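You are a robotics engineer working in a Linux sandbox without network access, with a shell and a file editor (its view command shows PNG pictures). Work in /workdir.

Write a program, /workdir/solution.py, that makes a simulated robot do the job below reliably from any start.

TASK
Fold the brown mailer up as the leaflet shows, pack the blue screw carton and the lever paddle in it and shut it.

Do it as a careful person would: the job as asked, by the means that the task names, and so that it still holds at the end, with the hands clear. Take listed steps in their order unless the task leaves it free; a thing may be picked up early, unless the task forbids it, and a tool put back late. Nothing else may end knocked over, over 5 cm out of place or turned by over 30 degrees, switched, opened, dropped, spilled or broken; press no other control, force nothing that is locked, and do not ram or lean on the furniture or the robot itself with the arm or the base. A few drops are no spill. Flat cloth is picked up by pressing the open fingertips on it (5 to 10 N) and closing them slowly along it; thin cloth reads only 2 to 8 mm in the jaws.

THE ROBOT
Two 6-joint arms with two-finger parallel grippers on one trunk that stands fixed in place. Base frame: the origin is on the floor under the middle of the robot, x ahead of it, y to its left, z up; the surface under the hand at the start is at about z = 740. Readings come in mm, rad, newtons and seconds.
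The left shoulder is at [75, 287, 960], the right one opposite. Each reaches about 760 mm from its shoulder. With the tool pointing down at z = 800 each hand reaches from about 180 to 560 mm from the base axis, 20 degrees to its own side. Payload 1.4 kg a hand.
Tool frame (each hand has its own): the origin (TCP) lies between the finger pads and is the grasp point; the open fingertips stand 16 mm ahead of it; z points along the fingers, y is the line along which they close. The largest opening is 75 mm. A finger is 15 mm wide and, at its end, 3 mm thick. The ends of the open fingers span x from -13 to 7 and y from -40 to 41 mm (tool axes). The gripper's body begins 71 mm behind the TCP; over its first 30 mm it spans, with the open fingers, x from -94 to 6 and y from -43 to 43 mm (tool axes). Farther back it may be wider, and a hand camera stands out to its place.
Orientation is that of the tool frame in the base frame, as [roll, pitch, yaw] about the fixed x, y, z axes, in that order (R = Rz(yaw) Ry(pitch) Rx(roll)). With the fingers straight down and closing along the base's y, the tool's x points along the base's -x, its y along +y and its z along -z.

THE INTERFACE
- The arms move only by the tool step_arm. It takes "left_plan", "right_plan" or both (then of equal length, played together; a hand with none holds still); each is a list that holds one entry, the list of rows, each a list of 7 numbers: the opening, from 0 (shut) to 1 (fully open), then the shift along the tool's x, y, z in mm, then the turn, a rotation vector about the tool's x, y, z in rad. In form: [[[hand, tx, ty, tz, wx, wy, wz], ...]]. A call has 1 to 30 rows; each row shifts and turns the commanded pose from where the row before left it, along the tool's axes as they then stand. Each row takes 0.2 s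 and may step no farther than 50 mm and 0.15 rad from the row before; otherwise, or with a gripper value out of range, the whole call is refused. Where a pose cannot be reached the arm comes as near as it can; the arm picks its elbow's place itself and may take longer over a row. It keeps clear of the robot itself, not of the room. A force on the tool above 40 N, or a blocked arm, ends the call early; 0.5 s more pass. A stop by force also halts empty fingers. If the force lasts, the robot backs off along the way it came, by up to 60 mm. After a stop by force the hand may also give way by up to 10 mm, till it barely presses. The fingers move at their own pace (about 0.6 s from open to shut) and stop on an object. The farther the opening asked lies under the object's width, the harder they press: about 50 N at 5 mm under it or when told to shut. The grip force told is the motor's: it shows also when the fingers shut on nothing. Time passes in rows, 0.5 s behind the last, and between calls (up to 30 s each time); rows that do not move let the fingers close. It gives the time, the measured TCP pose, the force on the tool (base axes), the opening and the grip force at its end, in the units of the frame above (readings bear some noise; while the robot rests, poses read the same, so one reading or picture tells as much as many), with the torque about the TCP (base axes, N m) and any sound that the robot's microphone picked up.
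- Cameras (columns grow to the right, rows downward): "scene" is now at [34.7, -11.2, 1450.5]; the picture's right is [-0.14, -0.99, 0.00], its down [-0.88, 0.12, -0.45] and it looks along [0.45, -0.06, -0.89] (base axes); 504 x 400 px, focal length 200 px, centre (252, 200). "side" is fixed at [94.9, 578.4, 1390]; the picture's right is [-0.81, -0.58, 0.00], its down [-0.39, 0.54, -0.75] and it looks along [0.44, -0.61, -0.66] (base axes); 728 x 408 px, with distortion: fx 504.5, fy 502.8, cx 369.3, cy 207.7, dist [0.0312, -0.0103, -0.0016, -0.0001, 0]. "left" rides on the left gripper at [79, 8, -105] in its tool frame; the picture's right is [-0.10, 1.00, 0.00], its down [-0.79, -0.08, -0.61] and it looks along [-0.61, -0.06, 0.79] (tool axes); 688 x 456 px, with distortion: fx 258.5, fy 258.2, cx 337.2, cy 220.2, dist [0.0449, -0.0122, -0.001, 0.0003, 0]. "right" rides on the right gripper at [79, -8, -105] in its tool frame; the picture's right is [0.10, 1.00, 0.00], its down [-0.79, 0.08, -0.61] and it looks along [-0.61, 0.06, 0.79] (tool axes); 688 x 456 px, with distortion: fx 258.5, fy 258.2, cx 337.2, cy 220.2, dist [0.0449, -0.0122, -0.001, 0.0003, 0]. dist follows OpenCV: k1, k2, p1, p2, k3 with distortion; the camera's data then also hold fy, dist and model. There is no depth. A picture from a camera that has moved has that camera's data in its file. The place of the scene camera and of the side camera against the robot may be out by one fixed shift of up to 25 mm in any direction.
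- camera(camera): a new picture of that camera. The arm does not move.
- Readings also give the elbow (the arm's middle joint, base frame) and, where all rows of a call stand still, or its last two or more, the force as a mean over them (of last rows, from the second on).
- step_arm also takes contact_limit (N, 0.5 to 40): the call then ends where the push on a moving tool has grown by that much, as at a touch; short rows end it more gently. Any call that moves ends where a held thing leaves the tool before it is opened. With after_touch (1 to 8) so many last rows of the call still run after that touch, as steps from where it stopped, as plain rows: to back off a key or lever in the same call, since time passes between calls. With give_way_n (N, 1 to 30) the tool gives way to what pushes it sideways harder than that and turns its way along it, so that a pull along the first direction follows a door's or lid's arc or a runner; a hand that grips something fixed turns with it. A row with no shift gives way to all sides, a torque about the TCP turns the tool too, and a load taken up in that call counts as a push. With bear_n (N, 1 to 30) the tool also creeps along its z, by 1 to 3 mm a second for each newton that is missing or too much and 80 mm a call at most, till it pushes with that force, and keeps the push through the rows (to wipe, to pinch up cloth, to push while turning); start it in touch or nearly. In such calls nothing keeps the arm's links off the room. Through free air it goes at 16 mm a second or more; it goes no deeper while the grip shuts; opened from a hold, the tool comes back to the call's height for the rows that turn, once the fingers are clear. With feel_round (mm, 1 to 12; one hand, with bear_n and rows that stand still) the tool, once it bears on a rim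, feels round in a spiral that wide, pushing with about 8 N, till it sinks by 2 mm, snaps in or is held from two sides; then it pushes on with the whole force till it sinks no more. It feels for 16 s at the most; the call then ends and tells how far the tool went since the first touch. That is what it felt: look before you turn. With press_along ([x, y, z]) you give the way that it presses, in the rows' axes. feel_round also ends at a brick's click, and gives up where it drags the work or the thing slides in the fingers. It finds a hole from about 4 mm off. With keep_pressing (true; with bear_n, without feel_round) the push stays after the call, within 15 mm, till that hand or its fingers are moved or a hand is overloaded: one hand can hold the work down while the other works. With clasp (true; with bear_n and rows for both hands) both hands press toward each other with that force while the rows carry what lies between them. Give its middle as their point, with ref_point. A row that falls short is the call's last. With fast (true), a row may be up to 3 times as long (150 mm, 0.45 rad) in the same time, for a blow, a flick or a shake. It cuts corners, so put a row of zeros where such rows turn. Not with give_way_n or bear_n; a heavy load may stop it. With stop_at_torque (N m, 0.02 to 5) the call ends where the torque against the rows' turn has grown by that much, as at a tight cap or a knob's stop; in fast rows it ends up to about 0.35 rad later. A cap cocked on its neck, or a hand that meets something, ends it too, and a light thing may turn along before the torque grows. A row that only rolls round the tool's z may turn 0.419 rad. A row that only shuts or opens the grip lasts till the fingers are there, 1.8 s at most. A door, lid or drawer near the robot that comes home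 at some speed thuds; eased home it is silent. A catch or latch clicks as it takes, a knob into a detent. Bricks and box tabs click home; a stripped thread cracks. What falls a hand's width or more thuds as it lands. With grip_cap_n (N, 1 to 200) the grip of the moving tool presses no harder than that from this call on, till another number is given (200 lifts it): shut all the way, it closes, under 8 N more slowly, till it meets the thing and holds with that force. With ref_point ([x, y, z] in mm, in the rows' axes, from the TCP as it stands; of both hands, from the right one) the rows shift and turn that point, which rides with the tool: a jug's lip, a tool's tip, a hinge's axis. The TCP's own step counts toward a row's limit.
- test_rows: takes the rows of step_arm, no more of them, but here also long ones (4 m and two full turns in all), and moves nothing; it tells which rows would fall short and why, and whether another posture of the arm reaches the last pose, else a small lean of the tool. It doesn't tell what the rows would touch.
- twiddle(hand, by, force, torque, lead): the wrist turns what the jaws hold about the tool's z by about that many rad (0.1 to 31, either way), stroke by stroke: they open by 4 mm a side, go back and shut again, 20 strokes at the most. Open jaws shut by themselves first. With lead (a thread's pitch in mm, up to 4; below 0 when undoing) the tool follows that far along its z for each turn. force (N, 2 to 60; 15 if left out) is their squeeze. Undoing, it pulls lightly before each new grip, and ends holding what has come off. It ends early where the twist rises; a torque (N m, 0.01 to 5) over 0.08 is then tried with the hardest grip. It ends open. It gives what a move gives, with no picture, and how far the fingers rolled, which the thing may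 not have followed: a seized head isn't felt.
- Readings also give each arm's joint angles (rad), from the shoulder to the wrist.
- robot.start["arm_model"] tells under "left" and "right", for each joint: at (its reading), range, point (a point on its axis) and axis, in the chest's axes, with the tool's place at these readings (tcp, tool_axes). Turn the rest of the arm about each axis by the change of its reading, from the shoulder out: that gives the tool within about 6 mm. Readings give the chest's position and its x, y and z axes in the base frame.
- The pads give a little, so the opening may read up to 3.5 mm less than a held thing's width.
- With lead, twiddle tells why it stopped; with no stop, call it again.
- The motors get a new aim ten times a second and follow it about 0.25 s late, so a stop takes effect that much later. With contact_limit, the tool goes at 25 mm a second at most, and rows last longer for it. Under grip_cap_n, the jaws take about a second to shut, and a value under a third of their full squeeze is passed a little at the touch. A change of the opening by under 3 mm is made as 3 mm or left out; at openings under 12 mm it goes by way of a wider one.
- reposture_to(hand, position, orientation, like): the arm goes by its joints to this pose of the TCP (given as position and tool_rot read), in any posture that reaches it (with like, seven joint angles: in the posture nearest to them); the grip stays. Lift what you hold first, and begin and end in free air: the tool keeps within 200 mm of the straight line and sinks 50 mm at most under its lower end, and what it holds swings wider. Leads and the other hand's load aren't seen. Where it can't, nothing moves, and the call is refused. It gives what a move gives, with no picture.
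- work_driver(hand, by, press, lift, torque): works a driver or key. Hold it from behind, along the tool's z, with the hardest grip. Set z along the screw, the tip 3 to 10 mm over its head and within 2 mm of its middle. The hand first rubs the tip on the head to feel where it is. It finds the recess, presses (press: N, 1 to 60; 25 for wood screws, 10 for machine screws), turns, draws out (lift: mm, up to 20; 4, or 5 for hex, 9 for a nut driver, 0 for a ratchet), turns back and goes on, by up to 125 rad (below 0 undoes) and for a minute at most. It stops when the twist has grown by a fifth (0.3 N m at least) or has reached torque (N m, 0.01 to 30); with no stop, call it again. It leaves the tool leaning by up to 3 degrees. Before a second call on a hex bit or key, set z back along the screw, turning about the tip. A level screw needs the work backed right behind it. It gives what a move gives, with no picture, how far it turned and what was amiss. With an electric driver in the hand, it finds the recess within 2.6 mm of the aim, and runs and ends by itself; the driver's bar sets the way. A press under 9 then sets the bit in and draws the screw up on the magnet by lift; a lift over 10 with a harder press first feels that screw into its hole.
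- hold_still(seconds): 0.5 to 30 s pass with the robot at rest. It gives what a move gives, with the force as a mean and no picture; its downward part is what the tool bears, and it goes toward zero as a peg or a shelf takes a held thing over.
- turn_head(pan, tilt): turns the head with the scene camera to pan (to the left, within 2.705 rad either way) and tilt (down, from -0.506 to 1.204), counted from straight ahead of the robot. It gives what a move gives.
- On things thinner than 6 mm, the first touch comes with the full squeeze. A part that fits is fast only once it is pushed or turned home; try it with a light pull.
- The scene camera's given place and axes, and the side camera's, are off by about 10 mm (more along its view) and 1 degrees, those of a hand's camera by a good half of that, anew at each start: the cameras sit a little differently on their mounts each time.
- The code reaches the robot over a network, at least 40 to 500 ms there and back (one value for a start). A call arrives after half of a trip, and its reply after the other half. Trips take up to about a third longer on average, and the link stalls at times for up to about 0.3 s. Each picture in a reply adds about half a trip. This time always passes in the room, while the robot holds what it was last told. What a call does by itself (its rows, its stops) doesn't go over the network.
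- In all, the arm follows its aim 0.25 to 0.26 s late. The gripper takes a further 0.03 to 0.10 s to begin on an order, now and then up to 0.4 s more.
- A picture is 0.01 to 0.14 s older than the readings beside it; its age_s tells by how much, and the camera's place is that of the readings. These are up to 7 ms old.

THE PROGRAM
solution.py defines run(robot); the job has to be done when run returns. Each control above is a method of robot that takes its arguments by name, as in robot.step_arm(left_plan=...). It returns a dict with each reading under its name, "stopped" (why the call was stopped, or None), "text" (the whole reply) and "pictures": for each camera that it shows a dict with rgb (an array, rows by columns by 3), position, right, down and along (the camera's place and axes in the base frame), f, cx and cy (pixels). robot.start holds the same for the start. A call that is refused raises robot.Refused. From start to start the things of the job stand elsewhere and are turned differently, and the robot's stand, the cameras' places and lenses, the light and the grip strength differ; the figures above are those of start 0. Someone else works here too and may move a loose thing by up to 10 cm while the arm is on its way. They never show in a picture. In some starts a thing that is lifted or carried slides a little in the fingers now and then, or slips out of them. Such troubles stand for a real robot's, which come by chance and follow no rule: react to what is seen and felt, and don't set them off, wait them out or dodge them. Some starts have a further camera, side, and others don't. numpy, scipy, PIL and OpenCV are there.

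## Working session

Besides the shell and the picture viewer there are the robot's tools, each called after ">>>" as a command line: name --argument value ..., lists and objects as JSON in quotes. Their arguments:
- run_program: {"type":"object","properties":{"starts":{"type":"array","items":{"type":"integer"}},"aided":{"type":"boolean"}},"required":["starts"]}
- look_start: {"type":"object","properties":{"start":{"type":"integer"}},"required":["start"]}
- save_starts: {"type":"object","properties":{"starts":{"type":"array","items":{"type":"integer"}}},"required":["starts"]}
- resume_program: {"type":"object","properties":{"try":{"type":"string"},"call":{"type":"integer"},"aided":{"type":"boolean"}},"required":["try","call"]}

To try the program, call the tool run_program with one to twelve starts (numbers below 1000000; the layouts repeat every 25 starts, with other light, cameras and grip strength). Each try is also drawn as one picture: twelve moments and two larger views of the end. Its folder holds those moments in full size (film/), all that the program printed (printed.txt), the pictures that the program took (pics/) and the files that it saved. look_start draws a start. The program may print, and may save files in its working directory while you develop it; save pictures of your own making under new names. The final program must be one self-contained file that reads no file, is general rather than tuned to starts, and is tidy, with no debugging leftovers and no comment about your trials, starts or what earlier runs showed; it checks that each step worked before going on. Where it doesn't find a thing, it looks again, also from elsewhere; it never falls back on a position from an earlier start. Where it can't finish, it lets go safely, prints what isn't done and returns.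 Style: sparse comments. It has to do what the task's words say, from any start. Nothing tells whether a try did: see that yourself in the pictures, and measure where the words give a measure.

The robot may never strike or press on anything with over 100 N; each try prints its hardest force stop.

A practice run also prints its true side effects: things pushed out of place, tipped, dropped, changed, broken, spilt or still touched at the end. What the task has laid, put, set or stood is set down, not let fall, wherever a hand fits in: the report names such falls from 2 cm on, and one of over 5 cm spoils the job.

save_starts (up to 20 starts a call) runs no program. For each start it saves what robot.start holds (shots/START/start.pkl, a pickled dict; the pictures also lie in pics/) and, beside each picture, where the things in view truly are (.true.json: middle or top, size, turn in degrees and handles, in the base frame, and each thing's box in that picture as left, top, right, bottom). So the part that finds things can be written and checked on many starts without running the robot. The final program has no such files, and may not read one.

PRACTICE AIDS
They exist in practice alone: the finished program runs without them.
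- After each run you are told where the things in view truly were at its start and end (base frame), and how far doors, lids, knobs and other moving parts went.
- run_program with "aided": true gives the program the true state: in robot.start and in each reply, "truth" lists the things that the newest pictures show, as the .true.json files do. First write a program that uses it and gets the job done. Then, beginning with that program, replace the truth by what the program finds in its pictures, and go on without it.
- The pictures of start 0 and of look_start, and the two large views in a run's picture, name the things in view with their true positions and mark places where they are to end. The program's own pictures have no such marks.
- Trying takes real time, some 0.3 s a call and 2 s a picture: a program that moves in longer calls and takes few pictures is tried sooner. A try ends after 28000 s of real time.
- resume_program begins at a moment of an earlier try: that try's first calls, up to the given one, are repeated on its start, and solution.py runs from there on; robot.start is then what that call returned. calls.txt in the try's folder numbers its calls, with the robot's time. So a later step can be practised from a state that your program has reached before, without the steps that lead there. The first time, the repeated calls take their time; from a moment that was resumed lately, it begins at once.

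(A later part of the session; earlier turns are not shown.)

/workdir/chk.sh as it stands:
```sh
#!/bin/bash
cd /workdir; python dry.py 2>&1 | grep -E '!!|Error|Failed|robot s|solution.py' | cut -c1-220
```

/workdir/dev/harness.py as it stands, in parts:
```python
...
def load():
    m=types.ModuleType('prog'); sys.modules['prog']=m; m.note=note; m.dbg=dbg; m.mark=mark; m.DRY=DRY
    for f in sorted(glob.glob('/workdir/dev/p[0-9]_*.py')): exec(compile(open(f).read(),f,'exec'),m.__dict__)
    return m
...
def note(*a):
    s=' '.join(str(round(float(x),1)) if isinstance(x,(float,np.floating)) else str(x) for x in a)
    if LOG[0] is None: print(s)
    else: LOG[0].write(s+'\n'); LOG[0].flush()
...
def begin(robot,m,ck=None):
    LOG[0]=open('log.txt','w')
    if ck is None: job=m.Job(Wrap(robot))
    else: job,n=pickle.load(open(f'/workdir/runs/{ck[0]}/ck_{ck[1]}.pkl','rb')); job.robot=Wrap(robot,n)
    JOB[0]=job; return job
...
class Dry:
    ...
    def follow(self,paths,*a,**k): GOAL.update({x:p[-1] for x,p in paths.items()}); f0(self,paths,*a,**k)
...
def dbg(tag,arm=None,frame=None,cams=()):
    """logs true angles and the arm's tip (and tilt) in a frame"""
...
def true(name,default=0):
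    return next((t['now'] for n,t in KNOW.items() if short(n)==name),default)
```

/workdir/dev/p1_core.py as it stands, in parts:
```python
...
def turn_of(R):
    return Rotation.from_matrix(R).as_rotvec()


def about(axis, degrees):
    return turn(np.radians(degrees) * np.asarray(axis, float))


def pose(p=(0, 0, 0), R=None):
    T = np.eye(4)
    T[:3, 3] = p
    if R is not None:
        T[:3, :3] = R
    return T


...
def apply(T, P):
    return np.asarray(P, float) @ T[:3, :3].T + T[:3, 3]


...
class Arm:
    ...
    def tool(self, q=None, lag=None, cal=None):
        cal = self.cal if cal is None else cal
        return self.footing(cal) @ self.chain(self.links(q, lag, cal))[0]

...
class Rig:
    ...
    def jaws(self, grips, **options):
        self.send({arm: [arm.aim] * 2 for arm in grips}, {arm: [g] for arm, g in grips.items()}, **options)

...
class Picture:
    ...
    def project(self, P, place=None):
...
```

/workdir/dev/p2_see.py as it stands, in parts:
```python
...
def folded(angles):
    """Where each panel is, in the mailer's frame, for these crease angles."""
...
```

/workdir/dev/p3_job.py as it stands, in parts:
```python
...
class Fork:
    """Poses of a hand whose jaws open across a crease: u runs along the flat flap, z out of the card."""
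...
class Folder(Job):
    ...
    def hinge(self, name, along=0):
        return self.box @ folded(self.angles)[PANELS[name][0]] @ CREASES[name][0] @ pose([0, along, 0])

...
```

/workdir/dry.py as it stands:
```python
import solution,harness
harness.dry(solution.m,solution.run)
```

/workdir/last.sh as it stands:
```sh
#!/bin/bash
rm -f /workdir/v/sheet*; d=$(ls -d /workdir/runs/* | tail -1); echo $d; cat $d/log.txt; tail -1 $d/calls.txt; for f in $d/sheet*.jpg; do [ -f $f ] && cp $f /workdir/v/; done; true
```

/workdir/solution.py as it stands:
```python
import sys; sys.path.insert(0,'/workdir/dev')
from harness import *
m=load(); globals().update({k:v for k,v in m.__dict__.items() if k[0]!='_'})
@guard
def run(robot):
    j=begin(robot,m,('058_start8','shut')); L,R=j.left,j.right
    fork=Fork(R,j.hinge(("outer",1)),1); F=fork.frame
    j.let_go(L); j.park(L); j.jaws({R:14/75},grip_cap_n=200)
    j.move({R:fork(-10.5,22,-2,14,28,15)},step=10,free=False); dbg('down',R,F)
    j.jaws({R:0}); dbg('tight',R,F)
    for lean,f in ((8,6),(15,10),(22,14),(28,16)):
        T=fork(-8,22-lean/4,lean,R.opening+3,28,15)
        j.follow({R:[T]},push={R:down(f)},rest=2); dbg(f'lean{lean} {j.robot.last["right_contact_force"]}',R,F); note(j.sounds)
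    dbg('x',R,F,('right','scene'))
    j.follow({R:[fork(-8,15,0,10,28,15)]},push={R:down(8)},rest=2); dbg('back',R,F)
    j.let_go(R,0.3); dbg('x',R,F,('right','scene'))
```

View /workdir/runs/058_start8/film.png

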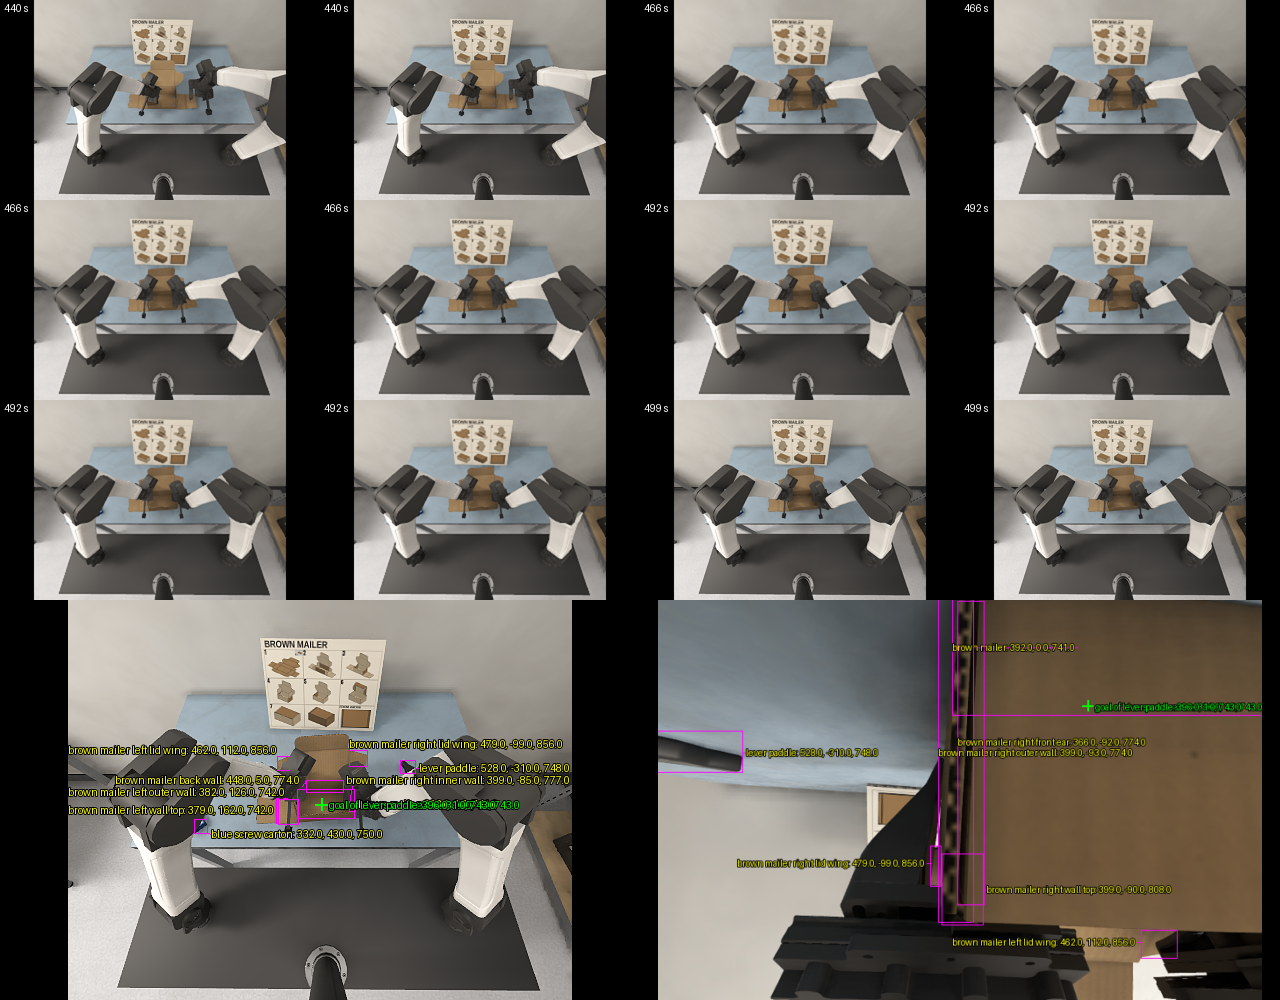

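```bash
cd /workdir && python -c "
import pickle
d=pickle.load(open('runs/058_start8/view_265.pkl','rb')) if 0 else None
import json,glob
f=sorted(glob.glob('shots/8/pics/*scene*.true.json'))
print(f); 
for t in json.load(open(f[0])) if isinstance(json.load(open(f[0])),list) else json.load(open(f[0])).get('things'): print(t)
" | cut -c1-400
```

```text
['shots/8/pics/000_scene.true.json']
{'name': 'brown mailer', 'centre': [426.0, -13.0, 741.0], 'size': [186.0, 113.0, 3.0], 'yaw': -79.0, 'tilt': 0, 'foot_top_z': [740.0, 743.0], 'box': [257, 187, 313, 217]}
{'name': 'blue screw carton', 'centre': [332.0, 430.0, 750.0], 'size': [75.0, 46.0, 21.0], 'yaw': -137.0, 'tilt': 0, 'foot_top_z': [740.0, 761.0], 'box': [141, 191, 164, 216]}
{'name': 'brown mailer inside', 'top': [430.0, -12.0, 743.0], 'size': [142.0, 86.0], 'yaw': -79.0}
{'name': 'lever paddle', 'centre': [528.0, -310.0, 748.0], 'size': [85.0, 37.0, 17.0], 'yaw': -148.0, 'tilt': 0, 'foot_top_z': [740.0, 757.0], 'box': [368, 178, 384, 200]}
{'name': 'brown mailer left inner wall', 'centre': [388.0, 180.0, 741.0], 'handles': [[384.0, 204.0, 741.0]], 'moves': 'turns', 'axis': [0.98, 0.19, 0.0], 'pivot': [394.0, 149.0, 741.0], 'now': 0.0, 'shut_open': [90.0, 0.0], 'box': [217, 188, 237, 216]}
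{'name': 'brown mailer right front ear', 'centre': [361.0, -143.0, 741.0], 'handles': [[369.0, -161.0, 741.0]], 'moves': 'turns', 'axis': [-0.98, -0.19, 0.0], 'pivot': [355.0, -118.0, 741.0], 'now': -0.0, 'shut_open': [90.0, 0.0], 'box': [313, 217, 330, 235]}
{'name': 'brown mailer left wall top', 'centre': [395.0, 146.0, 741.0], 'moves': 'turns', 'axis': [0.98, 0.19, 0.0], 'pivot': [396.0, 142.0, 741.0], 'now': 0.0, 'shut_open': [90.0, 0.0], 'box': [236, 188, 239, 216]}
{'name': 'brown mailer left outer wall', 'centre': [402.0, 111.0, 741.0], 'moves': 'turns', 'axis': [0.98, 0.19, 0.0], 'pivot': [408.0, 78.0, 741.0], 'now': -0.0, 'shut_open': [90.0, 0.0], 'box': [238, 187, 258, 218]}
{'name': 'brown mailer front wall', 'centre': [339.0, -30.0, 741.0], 'moves': 'turns', 'axis': [-0.19, 0.98, 0.0], 'pivot': [370.0, -24.0, 741.0], 'now': 0.0, 'shut_open': [90.0, 0.0], 'box': [258, 216, 315, 236]}
{'name': 'brown mailer left front ear', 'centre': [318.0, 83.0, 741.0], 'handles': [[318.0, 103.0, 741.0]], 'moves': 'turns', 'axis': [0.98, 0.19, 0.0], 'pivot': [321.0, 58.0, 741.0], 'now': -0.0, 'shut_open': [90.0, 0.0], 'box': [243, 218, 259, 235]}
{'name': 'brown mailer right outer wall', 'centre': [450.0, -137.0, 741.0], 'moves': 'turns', 'axis': [-0.98, -0.19, 0.0], 'pivot': [443.0, -105.0, 741.0], 'now': -0.0, 'shut_open': [90.0, 0.0], 'box': [309, 186, 333, 217]}
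{'name': 'brown mailer right wall top', 'centre': [456.0, -172.0, 741.0], 'moves': 'turns', 'axis': [-0.98, -0.19, 0.0], 'pivot': [456.0, -169.0, 741.0], 'now': 0.0, 'shut_open': [90.0, 0.0], 'box': [329, 193, 335, 216]}
{'name': 'brown mailer left back ear', 'centre': [490.0, 116.0, 741.0], 'handles': [[482.0, 135.0, 741.0]], 'moves': 'turns', 'axis': [0.98, 0.19, 0.0], 'pivot': [497.0, 92.0, 741.0], 'now': 0.0, 'shut_open': [90.0, 0.0], 'box': [243, 173, 258, 187]}
{'name': 'brown mailer right inner wall', 'centre': [463.0, -207.0, 741.0], 'handles': [[468.0, -231.0, 741.0]], 'moves': 'turns', 'axis': [-0.98, -0.19, 0.0], 'pivot': [457.0, -175.0, 741.0], 'now': 0.0, 'shut_open': [90.0, 0.0], 'box': [331, 193, 352, 216]}
{'name': 'brown mailer right back ear', 'centre': [534.0, -109.0, 741.0], 'handles': [[533.0, -129.0, 741.0]], 'moves': 'turns', 'axis': [-0.98, -0.19, 0.0], 'pivot': [531.0, -84.0, 741.0], 'now': 0.0, 'shut_open': [90.0, 0.0], 'box': [307, 172, 323, 186]}
{'name': 'brown mailer back wall', 'centre': [513.0, 4.0, 741.0], 'moves': 'turns', 'axis': [0.19, -0.98, 0.0], 'pivot': [481.0, -2.0, 741.0], 'now': -0.0, 'shut_open': [90.0, 0.0], 'box': [257, 172, 309, 187]}
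```

```bash
cd /workdir && tail -n +4 runs/059_start8/solution.py; cat runs/059_start8/log.txt | cut -c1-200; cat runs/060_start8/log.txt | cut -c1-200
```

```text
@guard
def run(robot):
    j=begin(robot,m,('058_start8','shut')); L,R=j.left,j.right
    fork=Fork(R,j.hinge(("outer",1)),1); F=fork.frame
    def press(f,g=None,T=None,**o):
        T=raised(R.tip(),-3) if T is None else T
        j.follow({R:[T]},push={R:np.r_[-f*UP,np.cross(T[:3,:3]@[4,0,-87],-f*UP)]},grips=None if g is None else {R:[g]},rest=2,**o)
    j.jaws({R:14/75},grip_cap_n=200)
    press(4,None,fork(-10,13,0,13,48,30)); dbg('down',R,F)
    press(4,0,grip_cap_n=8); dbg('cap8',R,F)
    for f in (12,20,26):
        press(f); dbg(f'p{f} {j.robot.last["right_contact_force"]}',R,F); note(j.sounds)
    press(26,0,grip_cap_n=16); dbg('cap16',R,F)
    press(26,0,grip_cap_n=4); dbg('cap4',R,F,('right',)); note(j.sounds)
    press(30); dbg(f'p30 {j.robot.last["right_contact_force"]}',R,F); note(j.sounds)
#267 down | box [392.0, 0.0, 741.0] -85.0 0 | back=91 Lbe=84 Lfe=79 Rfe=90 Rinner=121 Router=90 Rwall top=54
     tip [-5.5 33.5 20.9] goal [-3.5 30.  13. ] rot err [1.  0.5 0.2] F [-10.9  11.  -13.9] open 14.8 grip 1.2
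#268 cap8 | box [392.0, 0.0, 741.0] -85.0 0 | back=91 Lbe=84 Lfe=79 Rfe=90 Rinner=121 Router=90 Rwall top=59
     tip [-2.8 34.7 21.4] goal [-5.5 33.5 17.9] rot err [ 0.3 -0.3 -0.4] F [ -6.3   7.  -13.5] open 8.2 grip 48.2
#269 p12 [-1.6, 1.8, 15.9] | box [392.0, 0.0, 741.0] -85.0 0 | back=91 Lbe=84 Lfe=79 Rfe=90 Rinner=120 Router=90 Rwall top=60
     tip [-4.1 33.8 19.6] goal [-2.8 34.7 18.4] rot err [-0.3  0.3  0.1] F [ -2.5   3.8 -20.2] open 8.9 grip 8.7
[]
#270 p20 [-2.3, 2.0, 26.4] | box [392.0, 0.0, 741.0] -85.0 0 | back=91 Lbe=84 Lfe=79 Rfe=90 Rinner=119 Router=90 Rwall top=60
     tip [-5.4 29.7 15.5] goal [-4.1 33.8 16.6] rot err [-0.6  0.1  0.4] F [ -0.7   3.5 -27.4] open 8.8 grip 8.8
[]
#271 p26 [-3.4, 1.6, 30.5] | box [392.0, 0.0, 741.0] -85.0 0 | back=91 Lbe=84 Lfe=79 Rfe=90 Rinner=118 Router=90 Rwall top=61
     tip [-4.4 25.2  8.4] goal [-5.4 29.7 12.5] rot err [-1.1 -0.4  0.3] F [  1.7   0.7 -30.8] open 8.8 grip 8.6
[]
#272 cap16 | box [392.0, 0.0, 741.0] -85.0 0 | back=91 Lbe=84 Lfe=79 Rfe=90 Rinner=118 Router=90 Rwall top=62
     tip [-3.9 25.   7.6] goal [-4.4 25.2  5.4] rot err [-0.1  0.  -0.1] F [  0.4   2.4 -35.1] open 8.7 grip 16.1
#274 cap4 | box [392.0, 0.0, 741.0] -85.0 0 | back=91 Lbe=84 Lfe=79 Rfe=90 Rinner=117 Router=90 Rwall top=63
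     tip [-4.  25.4  7.6] goal [-3.9 25.   4.6] rot err [0.1 0.1 0. ] F [ -0.    2.7 -35.3] open 8.9 grip 6.6
[]
#275 p30 [-6.3, 1.1, 37.0] | box [392.0, 0.0, 741.0] -85.0 0 | back=91 Lbe=84 Lfe=79 Rfe=90 Rinner=115 Router=90 Rwall top=64
     tip [-5.  24.8  7. ] goal [-4.  25.4  4.6] rot err [-0.1  0.1  0.1] F [  0.7   2.6 -39.1] open 8.9 grip 6.7
[]
== checkpoint end call 275 t 504.0
real s 64.2 {'step_arm': array([ 9., 62., 14.]), 'camera': array([1., 2., 0.])}
#270 down | box [376.0, -1.0, 745.0] -86.0 2 | back=91 front=87 Lbe=84 Lfe=79 lid=-27 Rfe=90 Rinner=120 Router=90 Rwall top=55 tuck flap=22
     tip [-5.9 18.8 24.4] goal [-3.5 15.  21.8] rot err [ 0.8  0.8 -0.1] F [-6.8 11.6 -1.9] open 13.3 grip 0.9
#271 tight | box [370.0, 0.0, 752.0] -85.0 4 | back=91 front=87 Lbe=84 Lfe=79 lid=-27 Rfe=90 Rinner=122 Router=90 Rwall top=57 tuck flap=22
     tip [-5.1 15.6 23.2] goal [-3.5 15.  21.8] rot err [-0.1  0.9 -0.1] F [-7.  11.2 -2.4] open 8.2 grip 55.2
#272 lean8 [-4.9, -6.7, 4.9] | box [374.0, 15.0, 745.0] -84.0 2 | back=91 front=87 Lbe=84 Lfe=79 lid=-27 Rfe=90 Rinner=121 Router=90 Rwall top=59 tuck flap=22
     tip [-19.9  18.5  20.1] goal [-2.5 15.  20.8] rot err [-0.2  5.5 -0.1] F [-10.3   8.7  -5.7] open 8.4 grip 55.3
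[]
#273 lean15 [-4.6, -7.7, 9.8] | box [382.0, 32.0, 744.0] -83.0 1 | back=91 front=87 Lbe=84 Lfe=79 lid=-27 Rfe=90 Rinner=120 Router=90 Rwall top=60 tuck flap=22
     tip [-37.3  27.1  20.6] goal [-2.5 15.  19.7] rot err [ 0.9 10.1  0.3] F [-10.8   7.8  -9.4] open 9.0 grip 55.2
[]
#274 lean22 [-5.1, -9.3, 13.4] | box [388.0, 53.0, 743.0] -84.0 1 | back=91 front=87 Lbe=84 Lfe=79 lid=-28 Rfe=90 Rinner=118 Router=90 Rwall top=61 tuck flap=22
     tip [-57.9  33.8  17.6] goal [-2.4 15.  18.7] rot err [ 1.3 16.8 -0.3] F [-14.5   8.4 -13.3] open 9.3 grip 55.0
[]
#275 lean28 [-3.6, -9.5, 15.9] | box [394.0, 74.0, 742.0] -84.0 0 | back=91 front=87 Lbe=84 Lfe=79 lid=-28 Rfe=90 Rinner=118 Router=90 Rwall top=62 tuck flap=22
     tip [-77.6  39.3  14.6] goal [-2.6 15.  17.9] rot err [ 1.3 22.7 -1. ] F [-13.6   5.7 -16. ] open 9.9 grip 54.9
[]
#277 x | box [394.0, 74.0, 742.0] -84.0 0 | back=91 front=87 Lbe=84 Lfe=79 lid=-28 Rfe=90 Rinner=117 Router=90 Rwall top=62 tuck flap=22
     tip [-77.2  38.7  14.2] goal [-2.6 15.  17.9] rot err [ 1.2 22.6 -1. ] F [-14.    6.2 -15.9] open 9.9 grip 54.9
#278 back | box [376.0, 0.0, 744.0] -84.0 2 | back=91 front=87 Lbe=84 Lfe=79 lid=-28 Rfe=90 Rinner=120 Router=90 Rwall top=59 tuck flap=22
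     tip [-7.4 21.4 19.6] goal [-3. 15. 15.] rot err [1.4 0.8 0.6] F [ 7.4 -9.  -2.3] open 8.2 grip 55.2
#282 x | box [379.0, -13.0, 792.0] -85.0 14 | back=90 front=87 Lbe=84 Lfe=79 lid=-28 Rfe=90 Rinner=114 Router=89 Rwall top=50 tuck flap=22
     tip [-4.4 20.6 90.1] goal [-3.6 16.3 86.2] rot err [ 0.7  0.3 -0.2] F [ 1.4 -1.7  7.3] open 22.4 grip 0.8
== checkpoint end call 282 t 515.3
real s 111.9 {'step_arm': array([ 13., 103.,  25.]), 'camera': array([4., 9., 0.])}
```

```bash
cd /workdir && ls runs/059_start8/pics runs/059_start8/film | head -40; grep -h -B1 -A1 "hold" runs/05[4-5]_start8/log.txt | head -20; python - <<'E'
import sys; sys.path.insert(0,'dev')
import harness, pickle, numpy as np, cv2
m=harness.load()
p,K,box,tag=pickle.load(open('runs/059_start8/view_274.pkl','rb'))
im=cv2.resize(p.rgb,None,fx=2,fy=2,interpolation=cv2.INTER_CUBIC); im=(255*(im/255.)**0.6).astype(np.uint8)
cv2.imwrite('v/a.jpg',im[:,:,::-1])
T=m.inv(box)@p.place; print(T[:3,3])
E
```

```text
runs/059_start8/film:
00_486s.png
01_486s.png
02_486s.png
03_486s.png
04_486s.png
05_486s.png
06_504s.png
07_504s.png
08_504s.png
09_504s.png
10_504s.png
11_504s.png

runs/059_start8/pics:
322_right.json
322_right.png
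331_right.json
331_right.png
hold 19.8
#170 held | box [402.0, 0.0, 741.0] -89.0 0 | back=83 front=89 Lbe=-34 Lfe=-36 lid=-28 Rbe=-34 Rfe=-32
--
== checkpoint left call 192 t 339.8
hold 19.3
#201 held | box [402.0, 1.0, 741.0] -90.0 0 | back=80 front=81 Lbe=93 Lfe=79 lid=-27 Rbe=-32 Rfe=-32
--
hold 19.3
#201 held | box [402.0, 1.0, 741.0] -90.0 0 | back=80 front=81 Lbe=93 Lfe=79 lid=-27 Rbe=-32 Rfe=-32
[  95.6 -106.3   37.1]
```

View /workdir/v/a.jpg

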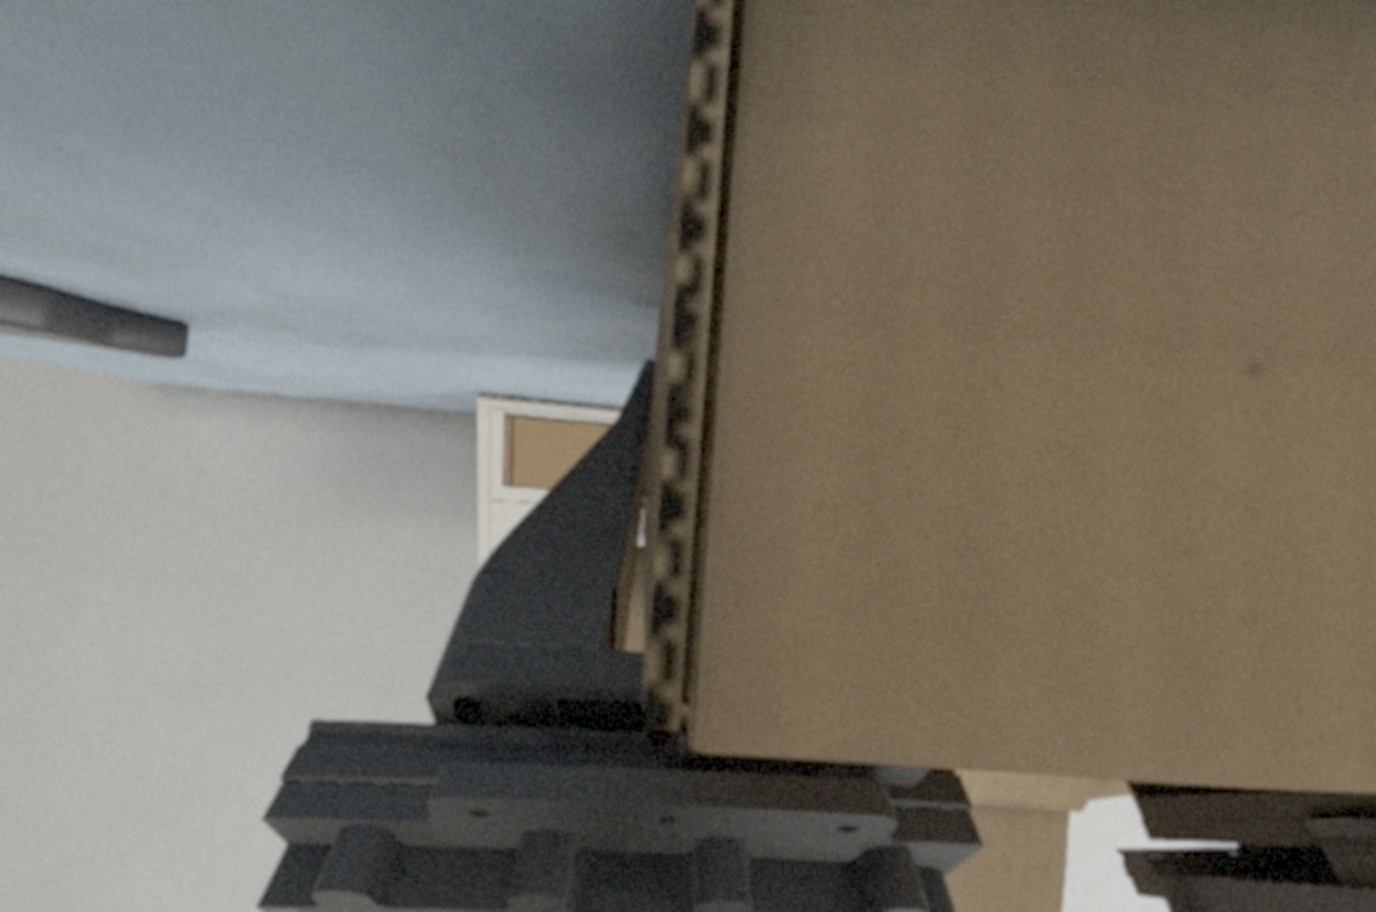

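```bash
cd /workdir && cat > /tmp/ov.py <<'E'
import sys; sys.path.insert(0,'/workdir/dev')
import harness, pickle, numpy as np, cv2
m=harness.load()
p,K,box,tag=pickle.load(open('runs/059_start8/view_274.pkl','rb'))
im=cv2.resize(p.rgb,None,fx=2,fy=2,interpolation=cv2.INTER_CUBIC); im=(255*(im/255.)**0.6).astype(np.uint8).copy()
A={'front':87,'back':91,('outer',1):90,('rim',1):63,('inner',1):117,('front ear',1):90}
def line(P,c):
    P=np.array(P,float); Q=np.concatenate([np.linspace(a,b,20) for a,b in zip(P,P[1:])]); 
    cv2.polylines(im,[(p.project(Q)*2+0.5).astype(np.int32)],False,c,1,cv2.LINE_AA)
F=m.folded(A)
for n in ('front',('outer',1),('rim',1)):
    poly=m.PANELS[n][3]; poly=poly+poly[:1]
    line(m.apply(box@F[n],[(x,y,0) for x,y in poly]),(255,255,0))
arm=p.arm; T=arm.tool(p.q,p.lag)
line(m.apply(T,[(6,-43,-71),(6,43,-71)]),(255,0,0))
line(m.apply(T,[(6,-43,-101),(6,43,-101)]),(255,0,255))
line(m.apply(T,[(7,6,16),(7,6,-55)]),(0,255,0)); line(m.apply(T,[(7,-6,16),(7,-6,-55)]),(0,255,0))
print(m.apply(m.inv(box)@T,[(6,0,-71),(6,0,-80),(1.5,0,16)]))
cv2.imwrite('v/a.jpg',im[:,:,::-1])
E
python /tmp/ov.py; grep -h -A1 "held" runs/05[4-5]_start8/log.txt | head
```

```text
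[[ 89.9 -41.7  64.7]
 [ 89.9 -48.3  70.8]
 [ 89.2  25.4   9.1]]
#170 held | box [402.0, 0.0, 741.0] -89.0 0 | back=83 front=89 Lbe=-34 Lfe=-36 lid=-28 Rbe=-34 Rfe=-32
     tip [ 32.2 -29.2  -0.6] goal [ 33.2 -28.9  -0.7] rot err [0.1 0.1 0.1] F [ -0.2   0.9 -22.5] open 0.0 grip 37.8
--
  [ 185 STOPPED stopped in row 4 (left hand): the held thing left the tool; the comman forces before [5.1, -5.3, -0.2] [-0.9, 0.2, 23.5] after [0.1, -0.4, -0.2] [-0.8, -0.4, 5.9] ]
#189 square | box [402.0, 1.0, 741.0] -90.0 0 | back=80 front=81 Lbe=93 Lfe=98 Rbe=-32 Rfe=-32
--
#201 held | box [402.0, 1.0, 741.0] -90.0 0 | back=80 front=81 Lbe=93 Lfe=79 lid=-27 Rbe=-32 Rfe=-32
     tip [-34.3 -22.9   2.1] goal [-33.9 -22.5   2.5] rot err [-0.  0.  0.] F [  0.1   0.9 -21.5] open 0.0 grip 37.2
--
  [ 217 STOPPED stopped in row 4 (right hand): the held thing left the tool; the comma forces before [-2.6, 0.0, 20.9] [5.7, 8.5, -0.8] after [-0.7, 1.1, 3.7] [-0.5, 0.7, 0.0] ]
```

View /workdir/v/a.jpg

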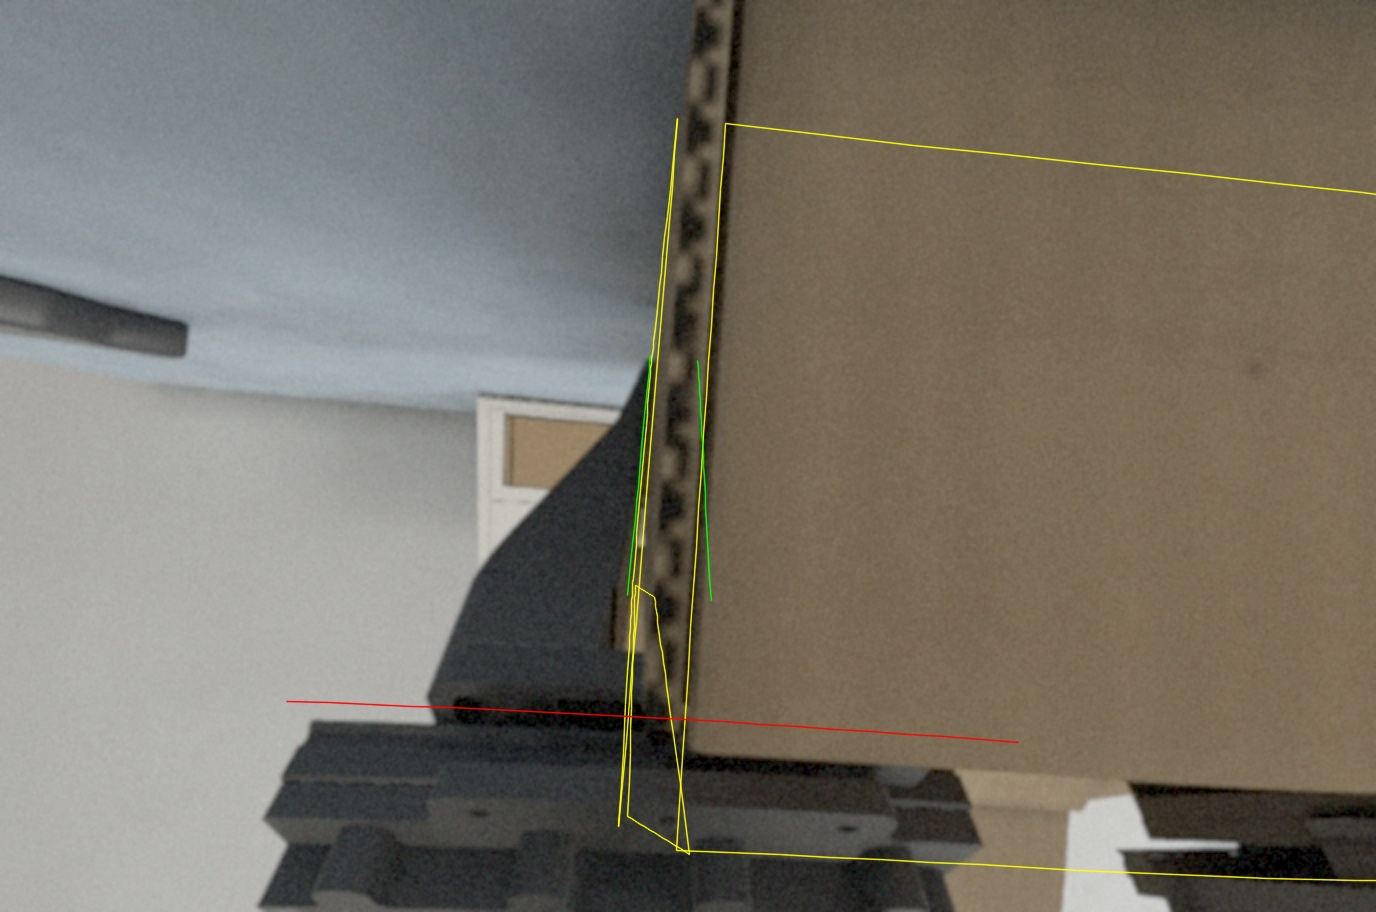

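```bash
cd /workdir
cat > solution.py <<'E'
import sys; sys.path.insert(0,'/workdir/dev')
from harness import *
m=load(); globals().update({k:v for k,v in m.__dict__.items() if k[0]!='_'})
@guard
def run(robot):
    j=begin(robot,m,('058_start8','shut')); L,R=j.left,j.right
    fork=Fork(R,j.hinge(("outer",1)),1); F=fork.frame; u=F[:3,0]
    def press(v,h=0,n=0,g=None,T=None,lean=0,**o):
        T=R.tip() if T is None else T
        T=pose(T[:3,3]-2.5*UP-u*0.2*(h-n),about(F[:3,1],-lean)@T[:3,:3])
        f=-v*UP-h*u
        j.follow({R:[T]},push={R:np.r_[f+n*u,np.cross(T[:3,:3]@[4,0,-87],f)]},grips=None if g is None else {R:[g/75]},rest=2,**o)
    j.jaws({R:14/75},grip_cap_n=200)
    press(8,T=fork(-10,16,0,13,48,30)); dbg('down',R,F)
    press(18); dbg('v18',R,F)
    press(22,6,0); dbg('h6',R,F); note(j.sounds)
    press(22,12,4,lean=2); dbg('h12',R,F); note(j.sounds)
    for k in range(3):
        press(22,8,4,0,grip_cap_n=12); dbg('shut',R,F); note(j.sounds)
        press(22,10,5,14,lean=1,grip_cap_n=200); dbg('open',R,F); note(j.sounds)
        if j.sounds: break
    dbg('x',R,F,('right',))
E
./chk.sh; python - <<'E'
import sys; sys.path.insert(0,'/workdir/dev')
import harness,pickle,numpy as np
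m=harness.load(); j,_=pickle.load(open('/workdir/runs/058_start8/ck_shut.pkl','rb'))
f=m.Fork(j.right,j.hinge(("outer",1)),1); F=f.frame
a=f(0,20,0,0,48); b=f(0,20,5,0,48)
print(F[:3,:3].T@m.turn_of(b[:3,:3]@a[:3,:3].T)*57.3)
E
```

```text
 robot s 15.200000000000001
[ 0. -5.  0.]
```

>>> resume_program --try "058_start8" --call 265 --aided true

```text
start 8: the program ran to its end; ended at 508 s after 12 calls; force stops 0; side effects: spares left back ear is still touched; spares right side is still touched; spares right inner is still touched; spares right roll is still touched; picture: runs/061_start8/film.png
truly, at the start (base frame, mm): brown mailer middle [426.0, -13.0, 741.0], turned -79.0 degrees; blue screw carton middle [332.0, 430.0, 750.0], turned -137.0 degrees; brown mailer inside top [430.0, -12.0, 743.0], turned -79.0 degrees; lever paddle middle [528.0, -310.0, 748.0], turned -148.0 degrees; brown mailer left inner wall middle [388.0, 180.0, 741.0], turned to 0.0 degrees (shut 90.0, open 0.0); brown mailer right front ear middle [361.0, -143.0, 741.0], turned to -0.0 degrees (shut 90.0, open 0.0); brown mailer left wall top middle [395.0, 146.0, 741.0], turned to 0.0 degrees (shut 90.0, open 0.0); brown mailer left outer wall middle [402.0, 111.0, 741.0], turned to -0.0 degrees (shut 90.0, open 0.0); brown mailer front wall middle [339.0, -30.0, 741.0], turned to 0.0 degrees (shut 90.0, open 0.0); brown mailer left front ear middle [318.0, 83.0, 741.0], turned to -0.0 degrees (shut 90.0, open 0.0); brown mailer right outer wall middle [450.0, -137.0, 741.0], turned to -0.0 degrees (shut 90.0, open 0.0); brown mailer right wall top middle [456.0, -172.0, 741.0], turned to 0.0 degrees (shut 90.0, open 0.0); brown mailer left back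 ear middle [490.0, 116.0, 741.0], turned to 0.0 degrees (shut 90.0, open 0.0); brown mailer right inner wall middle [463.0, -207.0, 741.0], turned to 0.0 degrees (shut 90.0, open 0.0); brown mailer right back ear middle [534.0, -109.0, 741.0], turned to 0.0 degrees (shut 90.0, open 0.0); brown mailer back wall middle [513.0, 4.0, 741.0], turned to -0.0 degrees (shut 90.0, open 0.0)
truly, at the end (base frame, mm): brown mailer middle [393.0, 0.0, 741.0], turned -85.0 degrees; blue screw carton middle [332.0, 430.0, 750.0], turned -137.0 degrees; brown mailer inside top [397.0, 0.0, 743.0], turned -85.0 degrees; lever paddle middle [528.0, -310.0, 748.0], turned -148.0 degrees; brown mailer left back ear middle [415.0, 95.0, 772.0], turned to 84.3 degrees (shut 90.0, open 0.0); brown mailer right outer wall middle [401.0, -93.0, 774.0], turned to 90.0 degrees (shut 90.0, open 0.0); brown mailer right inner wall middle [400.0, -84.0, 777.0], turned to 106.2 degrees (shut 90.0, open 0.0); brown mailer right wall top middle [400.0, -90.0, 808.0], turned to 69.5 degrees (shut 90.0, open 0.0); brown mailer left outer wall middle [382.0, 125.0, 742.0], turned to 0.0 degrees (shut 90.0, open 0.0); brown mailer left front ear middle [351.0, 91.0, 774.0], turned to 79.2 degrees (shut 90.0, open 0.0); brown mailer right front ear middle [367.0, -93.0, 774.0], turned to 89.6 degrees (shut 90.0, open 0.0); brown mailer left wall top middle [379.0, 161.0, 742.0], turned to 0.3 degrees (shut 90.0, open 0.0); brown mailer back wall middle [448.0, 5.0, 774.0], turned to 91.3 degrees (shut 90.0, open 0.0); brown mailer left lid wing middle [462.0, 112.0, 856.0], turned to 1.2 degrees (shut 90.0, open 0.0); brown mailer right lid wing middle [481.0, -99.0, 856.0], turned to 0.1 degrees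 (shut 90.0, open 0.0); brown mailer left inner wall middle [376.0, 196.0, 742.0], turned to 0.1 degrees (shut 90.0, open 0.0)
truly, parts that move: brown mailer left inner wall turns from 90 (shut) to 0 (open) degrees: 0 at the start, 0 to 0.1 on the way, 0.1 at the end; brown mailer right front ear turns from 90 (shut) to 0 (open) degrees: -0 at the start, -0 to 90.1 on the way, 89.6 at the end; brown mailer left wall top turns from 90 (shut) to 0 (open) degrees: 0 at the start, 0 to 0.3 on the way, 0.3 at the end; brown mailer left outer wall turns from 90 (shut) to 0 (open) degrees: -0 at the start, -0 to -0 on the way, 0 at the end; brown mailer front wall turns from 90 (shut) to 0 (open) degrees: 0 at the start, 0 to 0 on the way, 0 at the end; brown mailer left front ear turns from 90 (shut) to 0 (open) degrees: -0 at the start, -0 to 79.2 on the way, 79.2 at the end; brown mailer right outer wall turns from 90 (shut) to 0 (open) degrees: -0 at the start, -0 to 90.5 on the way, 90 at the end; brown mailer right wall top turns from 90 (shut) to 0 (open) degrees: 0 at the start, 0 to 70.2 on the way, 69.5 at the end
```

```bash
cd /workdir && ./last.sh | cut -c1-200
```

```text
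/workdir/runs/061_start8
#267 down | box [392.0, 0.0, 741.0] -85.0 0 | back=91 Lbe=84 Lfe=79 Rfe=90 Rinner=120 Router=90 Rwall top=54
     tip [-6.2 32.5 19.6] goal [-3.5 30.  13.5] rot err [0.7 0.6 0.5] F [-10.7  10.4 -16.6] open 14.7 grip 1.7
#268 v18 | box [392.0, 0.0, 741.0] -85.0 0 | back=91 Lbe=84 Lfe=79 Rfe=90 Rinner=117 Router=90 Rwall top=58
     tip [-6.5 32.  17.9] goal [-6.2 32.5 17.1] rot err [-0.2  0.2 -0. ] F [ -3.3   3.7 -25.2] open 14.6 grip 0.4
#269 h6 | box [392.0, 0.0, 741.0] -85.0 0 | back=91 Lbe=84 Lfe=79 Rfe=90 Rinner=105 Router=90 Rwall top=69
     tip [-10.5  31.6  16.5] goal [-7.7 32.  15.4] rot err [-0.1  0.6  0.6] F [-13.5   9.6 -28.3] open 14.5 grip 3.3
[]
#270 h12 | box [392.0, 0.0, 741.0] -85.0 0 | back=91 Lbe=84 Lfe=79 Rfe=90 Rinner=105 Router=90 Rwall top=70
     tip [-10.   31.4  15.6] goal [-12.1  31.6  14. ] rot err [-0.3 -0.5  0.2] F [-17.3   9.5 -28.8] open 15.4 grip 8.4
[]
#271 shut | box [392.0, 0.0, 741.0] -85.0 0 | back=91 Lbe=84 Lfe=79 Rfe=90 Rinner=105 Router=90 Rwall top=70
     tip [-9.  31.5 14.4] goal [-10.8  31.4  13.1] rot err [-0.1 -0.1 -0.1] F [-12.8   9.6 -29.3] open 15.3 grip 7.9
[]
#272 open | box [392.0, 0.0, 741.0] -85.0 0 | back=91 Lbe=84 Lfe=79 Rfe=90 Rinner=105 Router=90 Rwall top=70
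     tip [-7.9 30.1 12.5] goal [-10.   31.5  11.9] rot err [-0.4  0.  -0.2] F [-15.9  10.2 -28.6] open 15.6 grip 9.0
[]
#273 shut | box [392.0, 0.0, 741.0] -85.0 0 | back=91 Lbe=84 Lfe=79 Rfe=90 Rinner=105 Router=90 Rwall top=70
     tip [-8.6 30.7 12.5] goal [-8.7 30.1 10. ] rot err [0.1 0.1 0.1] F [-12.3   9.6 -29.8] open 15.5 grip 8.8
[]
#274 open | box [392.0, 0.0, 741.0] -85.0 0 | back=91 Lbe=84 Lfe=79 Rfe=90 Rinner=105 Router=90 Rwall top=70
     tip [-7.7 30.5 12.2] goal [-9.6 30.7 10. ] rot err [-0.2 -0.2 -0.2] F [-15.    9.6 -29.3] open 15.8 grip 10.4
[]
#275 shut | box [392.0, 0.0, 741.0] -85.0 0 | back=91 Lbe=84 Lfe=79 Rfe=90 Rinner=105 Router=90 Rwall top=70
     tip [-8.1 30.6 11.7] goal [-8.5 30.5  9.7] rot err [-0.   0.   0.2] F [-12.9  10.1 -29.7] open 15.7 grip 9.8
[]
#276 open | box [393.0, 0.0, 741.0] -85.0 0 | back=91 Lbe=84 Lfe=79 Rfe=90 Rinner=106 Router=90 Rwall top=70
     tip [-7.  30.2 11.1] goal [-9.1 30.6  9.2] rot err [-0.2 -0.2 -0.5] F [-14.1   9.1 -28.8] open 15.5 grip 14.0
[]
#277 x | box [393.0, 0.0, 741.0] -85.0 0 | back=91 Lbe=84 Lfe=79 Rfe=90 Rinner=106 Router=90 Rwall top=70
     tip [-6.8 30.1 10.9] goal [-9.1 30.6  9.2] rot err [-0.2 -0.2 -0.5] F [-14.4   9.4 -28.5] open 15.5 grip 14.0
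== checkpoint end call 277 t 507.3
real s 53.7 {'step_arm': array([11., 52., 17.]), 'camera': array([1., 2., 0.])}
277 507.7 s camera
```

```bash
cd /workdir && cat > solution.py <<'E'
import sys; sys.path.insert(0,'/workdir/dev')
from harness import *
m=load(); globals().update({k:v for k,v in m.__dict__.items() if k[0]!='_'})
@guard
def run(robot):
    j=begin(robot,m,('061_start8','end')); L,R=j.left,j.right
    fork=Fork(R,j.hinge(("outer",1)),1); F=fork.frame; u=F[:3,0]
    def press(v,h=0,n=0,g=None,T=None,lean=0,**o):
        T=R.tip() if T is None else T
        T=pose(T[:3,3]-2.5*UP-u*0.2*(h-n),about(F[:3,1],-lean)@T[:3,:3])
        f=-v*UP-h*u
        j.follow({R:[T]},push={R:np.r_[f+n*u,np.cross(T[:3,:3]@[4,0,-87],f)]},grips=None if g is None else {R:[g/75]},rest=2,**o)
    for k in range(2):
        press(20,6,8,0,grip_cap_n=28); dbg('shut28',R,F); note(j.sounds)
        if j.sounds: break
        press(20,6,8,0,grip_cap_n=200); dbg('shut200',R,F); note(j.sounds)
        if j.sounds: break
        press(24,14,6,0,lean=2,grip_cap_n=2); dbg('cap2',R,F); note(j.sounds)
        if j.sounds: break
        press(24,12,6,13,lean=1,grip_cap_n=200); dbg('open',R,F); note(j.sounds)
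        if j.sounds: break
    dbg('x',R,F,('right',))
E
./chk.sh
```

```text
 robot s 11.200000000000001
```

>>> resume_program --try "061_start8" --call 277 --aided true

```text
start 8: the program ran to its end; ended at 521 s after 9 calls; force stops 0; side effects: spares left back ear is still touched; spares right side is still touched; spares right inner is still touched; spares right roll is still touched; picture: runs/062_start8/film.png
truly, at the start (base frame, mm): brown mailer middle [426.0, -13.0, 741.0], turned -79.0 degrees; blue screw carton middle [332.0, 430.0, 750.0], turned -137.0 degrees; brown mailer inside top [430.0, -12.0, 743.0], turned -79.0 degrees; lever paddle middle [528.0, -310.0, 748.0], turned -148.0 degrees; brown mailer left inner wall middle [388.0, 180.0, 741.0], turned to 0.0 degrees (shut 90.0, open 0.0); brown mailer right front ear middle [361.0, -143.0, 741.0], turned to -0.0 degrees (shut 90.0, open 0.0); brown mailer left wall top middle [395.0, 146.0, 741.0], turned to 0.0 degrees (shut 90.0, open 0.0); brown mailer left outer wall middle [402.0, 111.0, 741.0], turned to -0.0 degrees (shut 90.0, open 0.0); brown mailer front wall middle [339.0, -30.0, 741.0], turned to 0.0 degrees (shut 90.0, open 0.0); brown mailer left front ear middle [318.0, 83.0, 741.0], turned to -0.0 degrees (shut 90.0, open 0.0); brown mailer right outer wall middle [450.0, -137.0, 741.0], turned to -0.0 degrees (shut 90.0, open 0.0); brown mailer right wall top middle [456.0, -172.0, 741.0], turned to 0.0 degrees (shut 90.0, open 0.0); brown mailer left back ear middle [490.0, 116.0, 741.0], turned to 0.0 degrees (shut 90.0, open 0.0); brown mailer right inner wall middle [463.0, -207.0, 741.0], turned to 0.0 degrees (shut 90.0, open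 0.0); brown mailer right back ear middle [534.0, -109.0, 741.0], turned to 0.0 degrees (shut 90.0, open 0.0); brown mailer back wall middle [513.0, 4.0, 741.0], turned to -0.0 degrees (shut 90.0, open 0.0)
truly, at the end (base frame, mm): brown mailer middle [393.0, 1.0, 741.0], turned -85.0 degrees; blue screw carton middle [332.0, 430.0, 750.0], turned -137.0 degrees; brown mailer inside top [397.0, 2.0, 743.0], turned -85.0 degrees; lever paddle middle [528.0, -310.0, 748.0], turned -148.0 degrees; brown mailer left back ear middle [416.0, 96.0, 772.0], turned to 84.7 degrees (shut 90.0, open 0.0); brown mailer right outer wall middle [401.0, -91.0, 774.0], turned to 90.4 degrees (shut 90.0, open 0.0); brown mailer right inner wall middle [400.0, -85.0, 776.0], turned to 101.2 degrees (shut 90.0, open 0.0); brown mailer left outer wall middle [383.0, 127.0, 742.0], turned to 0.0 degrees (shut 90.0, open 0.0); brown mailer left front ear middle [351.0, 93.0, 774.0], turned to 79.2 degrees (shut 90.0, open 0.0); brown mailer right front ear middle [367.0, -91.0, 774.0], turned to 90.0 degrees (shut 90.0, open 0.0); brown mailer left wall top middle [380.0, 163.0, 742.0], turned to 0.3 degrees (shut 90.0, open 0.0); brown mailer back wall middle [449.0, 6.0, 774.0], turned to 91.2 degrees (shut 90.0, open 0.0); brown mailer left lid wing middle [463.0, 114.0, 856.0], turned to 1.2 degrees (shut 90.0, open 0.0); brown mailer right lid wing middle [481.0, -98.0, 856.0], turned to 0.1 degrees (shut 90.0, open 0.0); brown mailer left inner wall middle [377.0, 198.0, 742.0], turned to 0.1 degrees (shut 90.0, open 0.0); brown mailer front wall middle [335.0, -4.0, 774.0], turned to 86.4 degrees (shut 90.0, open 0.0)
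truly, parts that move: brown mailer left inner wall turns from 90 (shut) to 0 (open) degrees: 0 at the start, 0 to 0.1 on the way, 0.1 at the end; brown mailer right front ear turns from 90 (shut) to 0 (open) degrees: -0 at the start, -0 to 90.1 on the way, 90 at the end; brown mailer left wall top turns from 90 (shut) to 0 (open) degrees: 0 at the start, 0 to 0.3 on the way, 0.3 at the end; brown mailer left outer wall turns from 90 (shut) to 0 (open) degrees: -0 at the start, -0 to -0 on the way, 0 at the end; brown mailer front wall turns from 90 (shut) to 0 (open) degrees: 0 at the start, 0 to 86.4 on the way, 86.4 at the end; brown mailer left front ear turns from 90 (shut) to 0 (open) degrees: -0 at the start, -0 to 79.2 on the way, 79.2 at the end; brown mailer right outer wall turns from 90 (shut) to 0 (open) degrees: -0 at the start, -0 to 90.5 on the way, 90.4 at the end; brown mailer right wall top turns from 90 (shut) to 0 (open) degrees: 0 at the start, 0 to 78.9 on the way, 78.9 at the end
```

```bash
cd /workdir && ./last.sh | cut -c1-200
```

```text
/workdir/runs/062_start8
#278 shut28 | box [393.0, 0.0, 741.0] -85.0 0 | back=91 Lbe=84 Lfe=79 Rfe=90 Rinner=111 Router=90 Rwall top=69
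     tip [-1.6 26.9  8.4] goal [-6.4 30.1  8.4] rot err [-0.6 -0.7 -0.3] F [ -1.4   2.6 -29. ] open 11.4 grip 24.6
[]
#279 shut200 | box [393.0, 0.0, 741.0] -85.0 0 | back=91 Lbe=84 Lfe=79 Rfe=90 Rinner=112 Router=90 Rwall top=69
     tip [-2.3 27.1  7.7] goal [-1.2 26.9  5.9] rot err [-0.4  2.2 -1.2] F [ -1.2   1.8 -29.3] open 9.1 grip 55.5
[]
#280 cap2 | box [393.0, 0.0, 741.0] -85.0 0 | back=91 Lbe=84 Lfe=79 Rfe=90 Rinner=111 Router=90 Rwall top=69
     tip [-5.6 30.9 10.5] goal [-3.9 27.1  5.2] rot err [ 1.  -1.  -0.1] F [-11.1   6.9 -28.7] open 13.2 grip 6.0
[]
#281 open | box [393.0, 1.0, 741.0] -85.0 0 | back=91 Lbe=85 Lfe=79 Rfe=90 Rinner=112 Router=90 Rwall top=68
     tip [-7.1 30.5  9.8] goal [-6.8 30.9  8. ] rot err [-0.4  2.3 -1. ] F [-20.4  11.7 -31.8] open 10.8 grip 55.0
[]
#282 shut28 | box [393.0, 1.0, 741.0] -85.0 0 | back=91 Lbe=85 Lfe=79 Rfe=90 Rinner=111 Router=90 Rwall top=69
     tip [-2.9 27.6  7.2] goal [-6.7 30.5  7.3] rot err [-0.5 -0.7 -0.4] F [  1.4   0.3 -28. ] open 11.2 grip 30.3
[]
#283 shut200 | box [393.0, 1.0, 741.0] -85.0 0 | back=91 Lbe=85 Lfe=79 Rfe=90 Rinner=112 Router=90 Rwall top=68
     tip [-3.3 27.2  7.2] goal [-2.5 27.6  4.7] rot err [-0.2  1.5 -0.1] F [ -2.4   3.  -29.9] open 9.7 grip 55.2
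[]
#284 cap2 | box [393.0, 1.0, 741.0] -85.0 0 | back=91 Lbe=85 Lfe=79 Rfe=90 Rinner=104 Router=90 Rwall top=76
     tip [-7.9 33.4 14.2] goal [-4.9 27.2  4.7] rot err [ 2.1 -0.2 -0.5] F [-14.5  10.3 -30.5] open 14.2 grip 6.3
[]
#285 open | box [393.0, 1.0, 741.0] -85.0 0 | back=91 Lbe=85 Lfe=79 Rfe=90 Rinner=101 Router=90 Rwall top=79
     tip [-5.6 32.7 13.1] goal [-9.1 33.4 11.7] rot err [-0.2 -0.7 -0.4] F [-15.8   8.9 -29.6] open 15.3 grip 16.2
[]
#286 x | box [393.0, 1.0, 741.0] -85.0 0 | back=91 front=86 Lbe=85 Lfe=79 Rfe=90 Rinner=101 Router=90
     tip [-6.2 33.  12.9] goal [-9.1 33.4 11.7] rot err [-0.1 -0.6 -0.4] F [-15.5   8.5 -29.1] open 15.3 grip 16.2
== checkpoint end call 286 t 520.1
real s 47.3 {'step_arm': array([ 8., 45., 12.]), 'camera': array([1., 2., 0.])}
286 520.4 s camera
```

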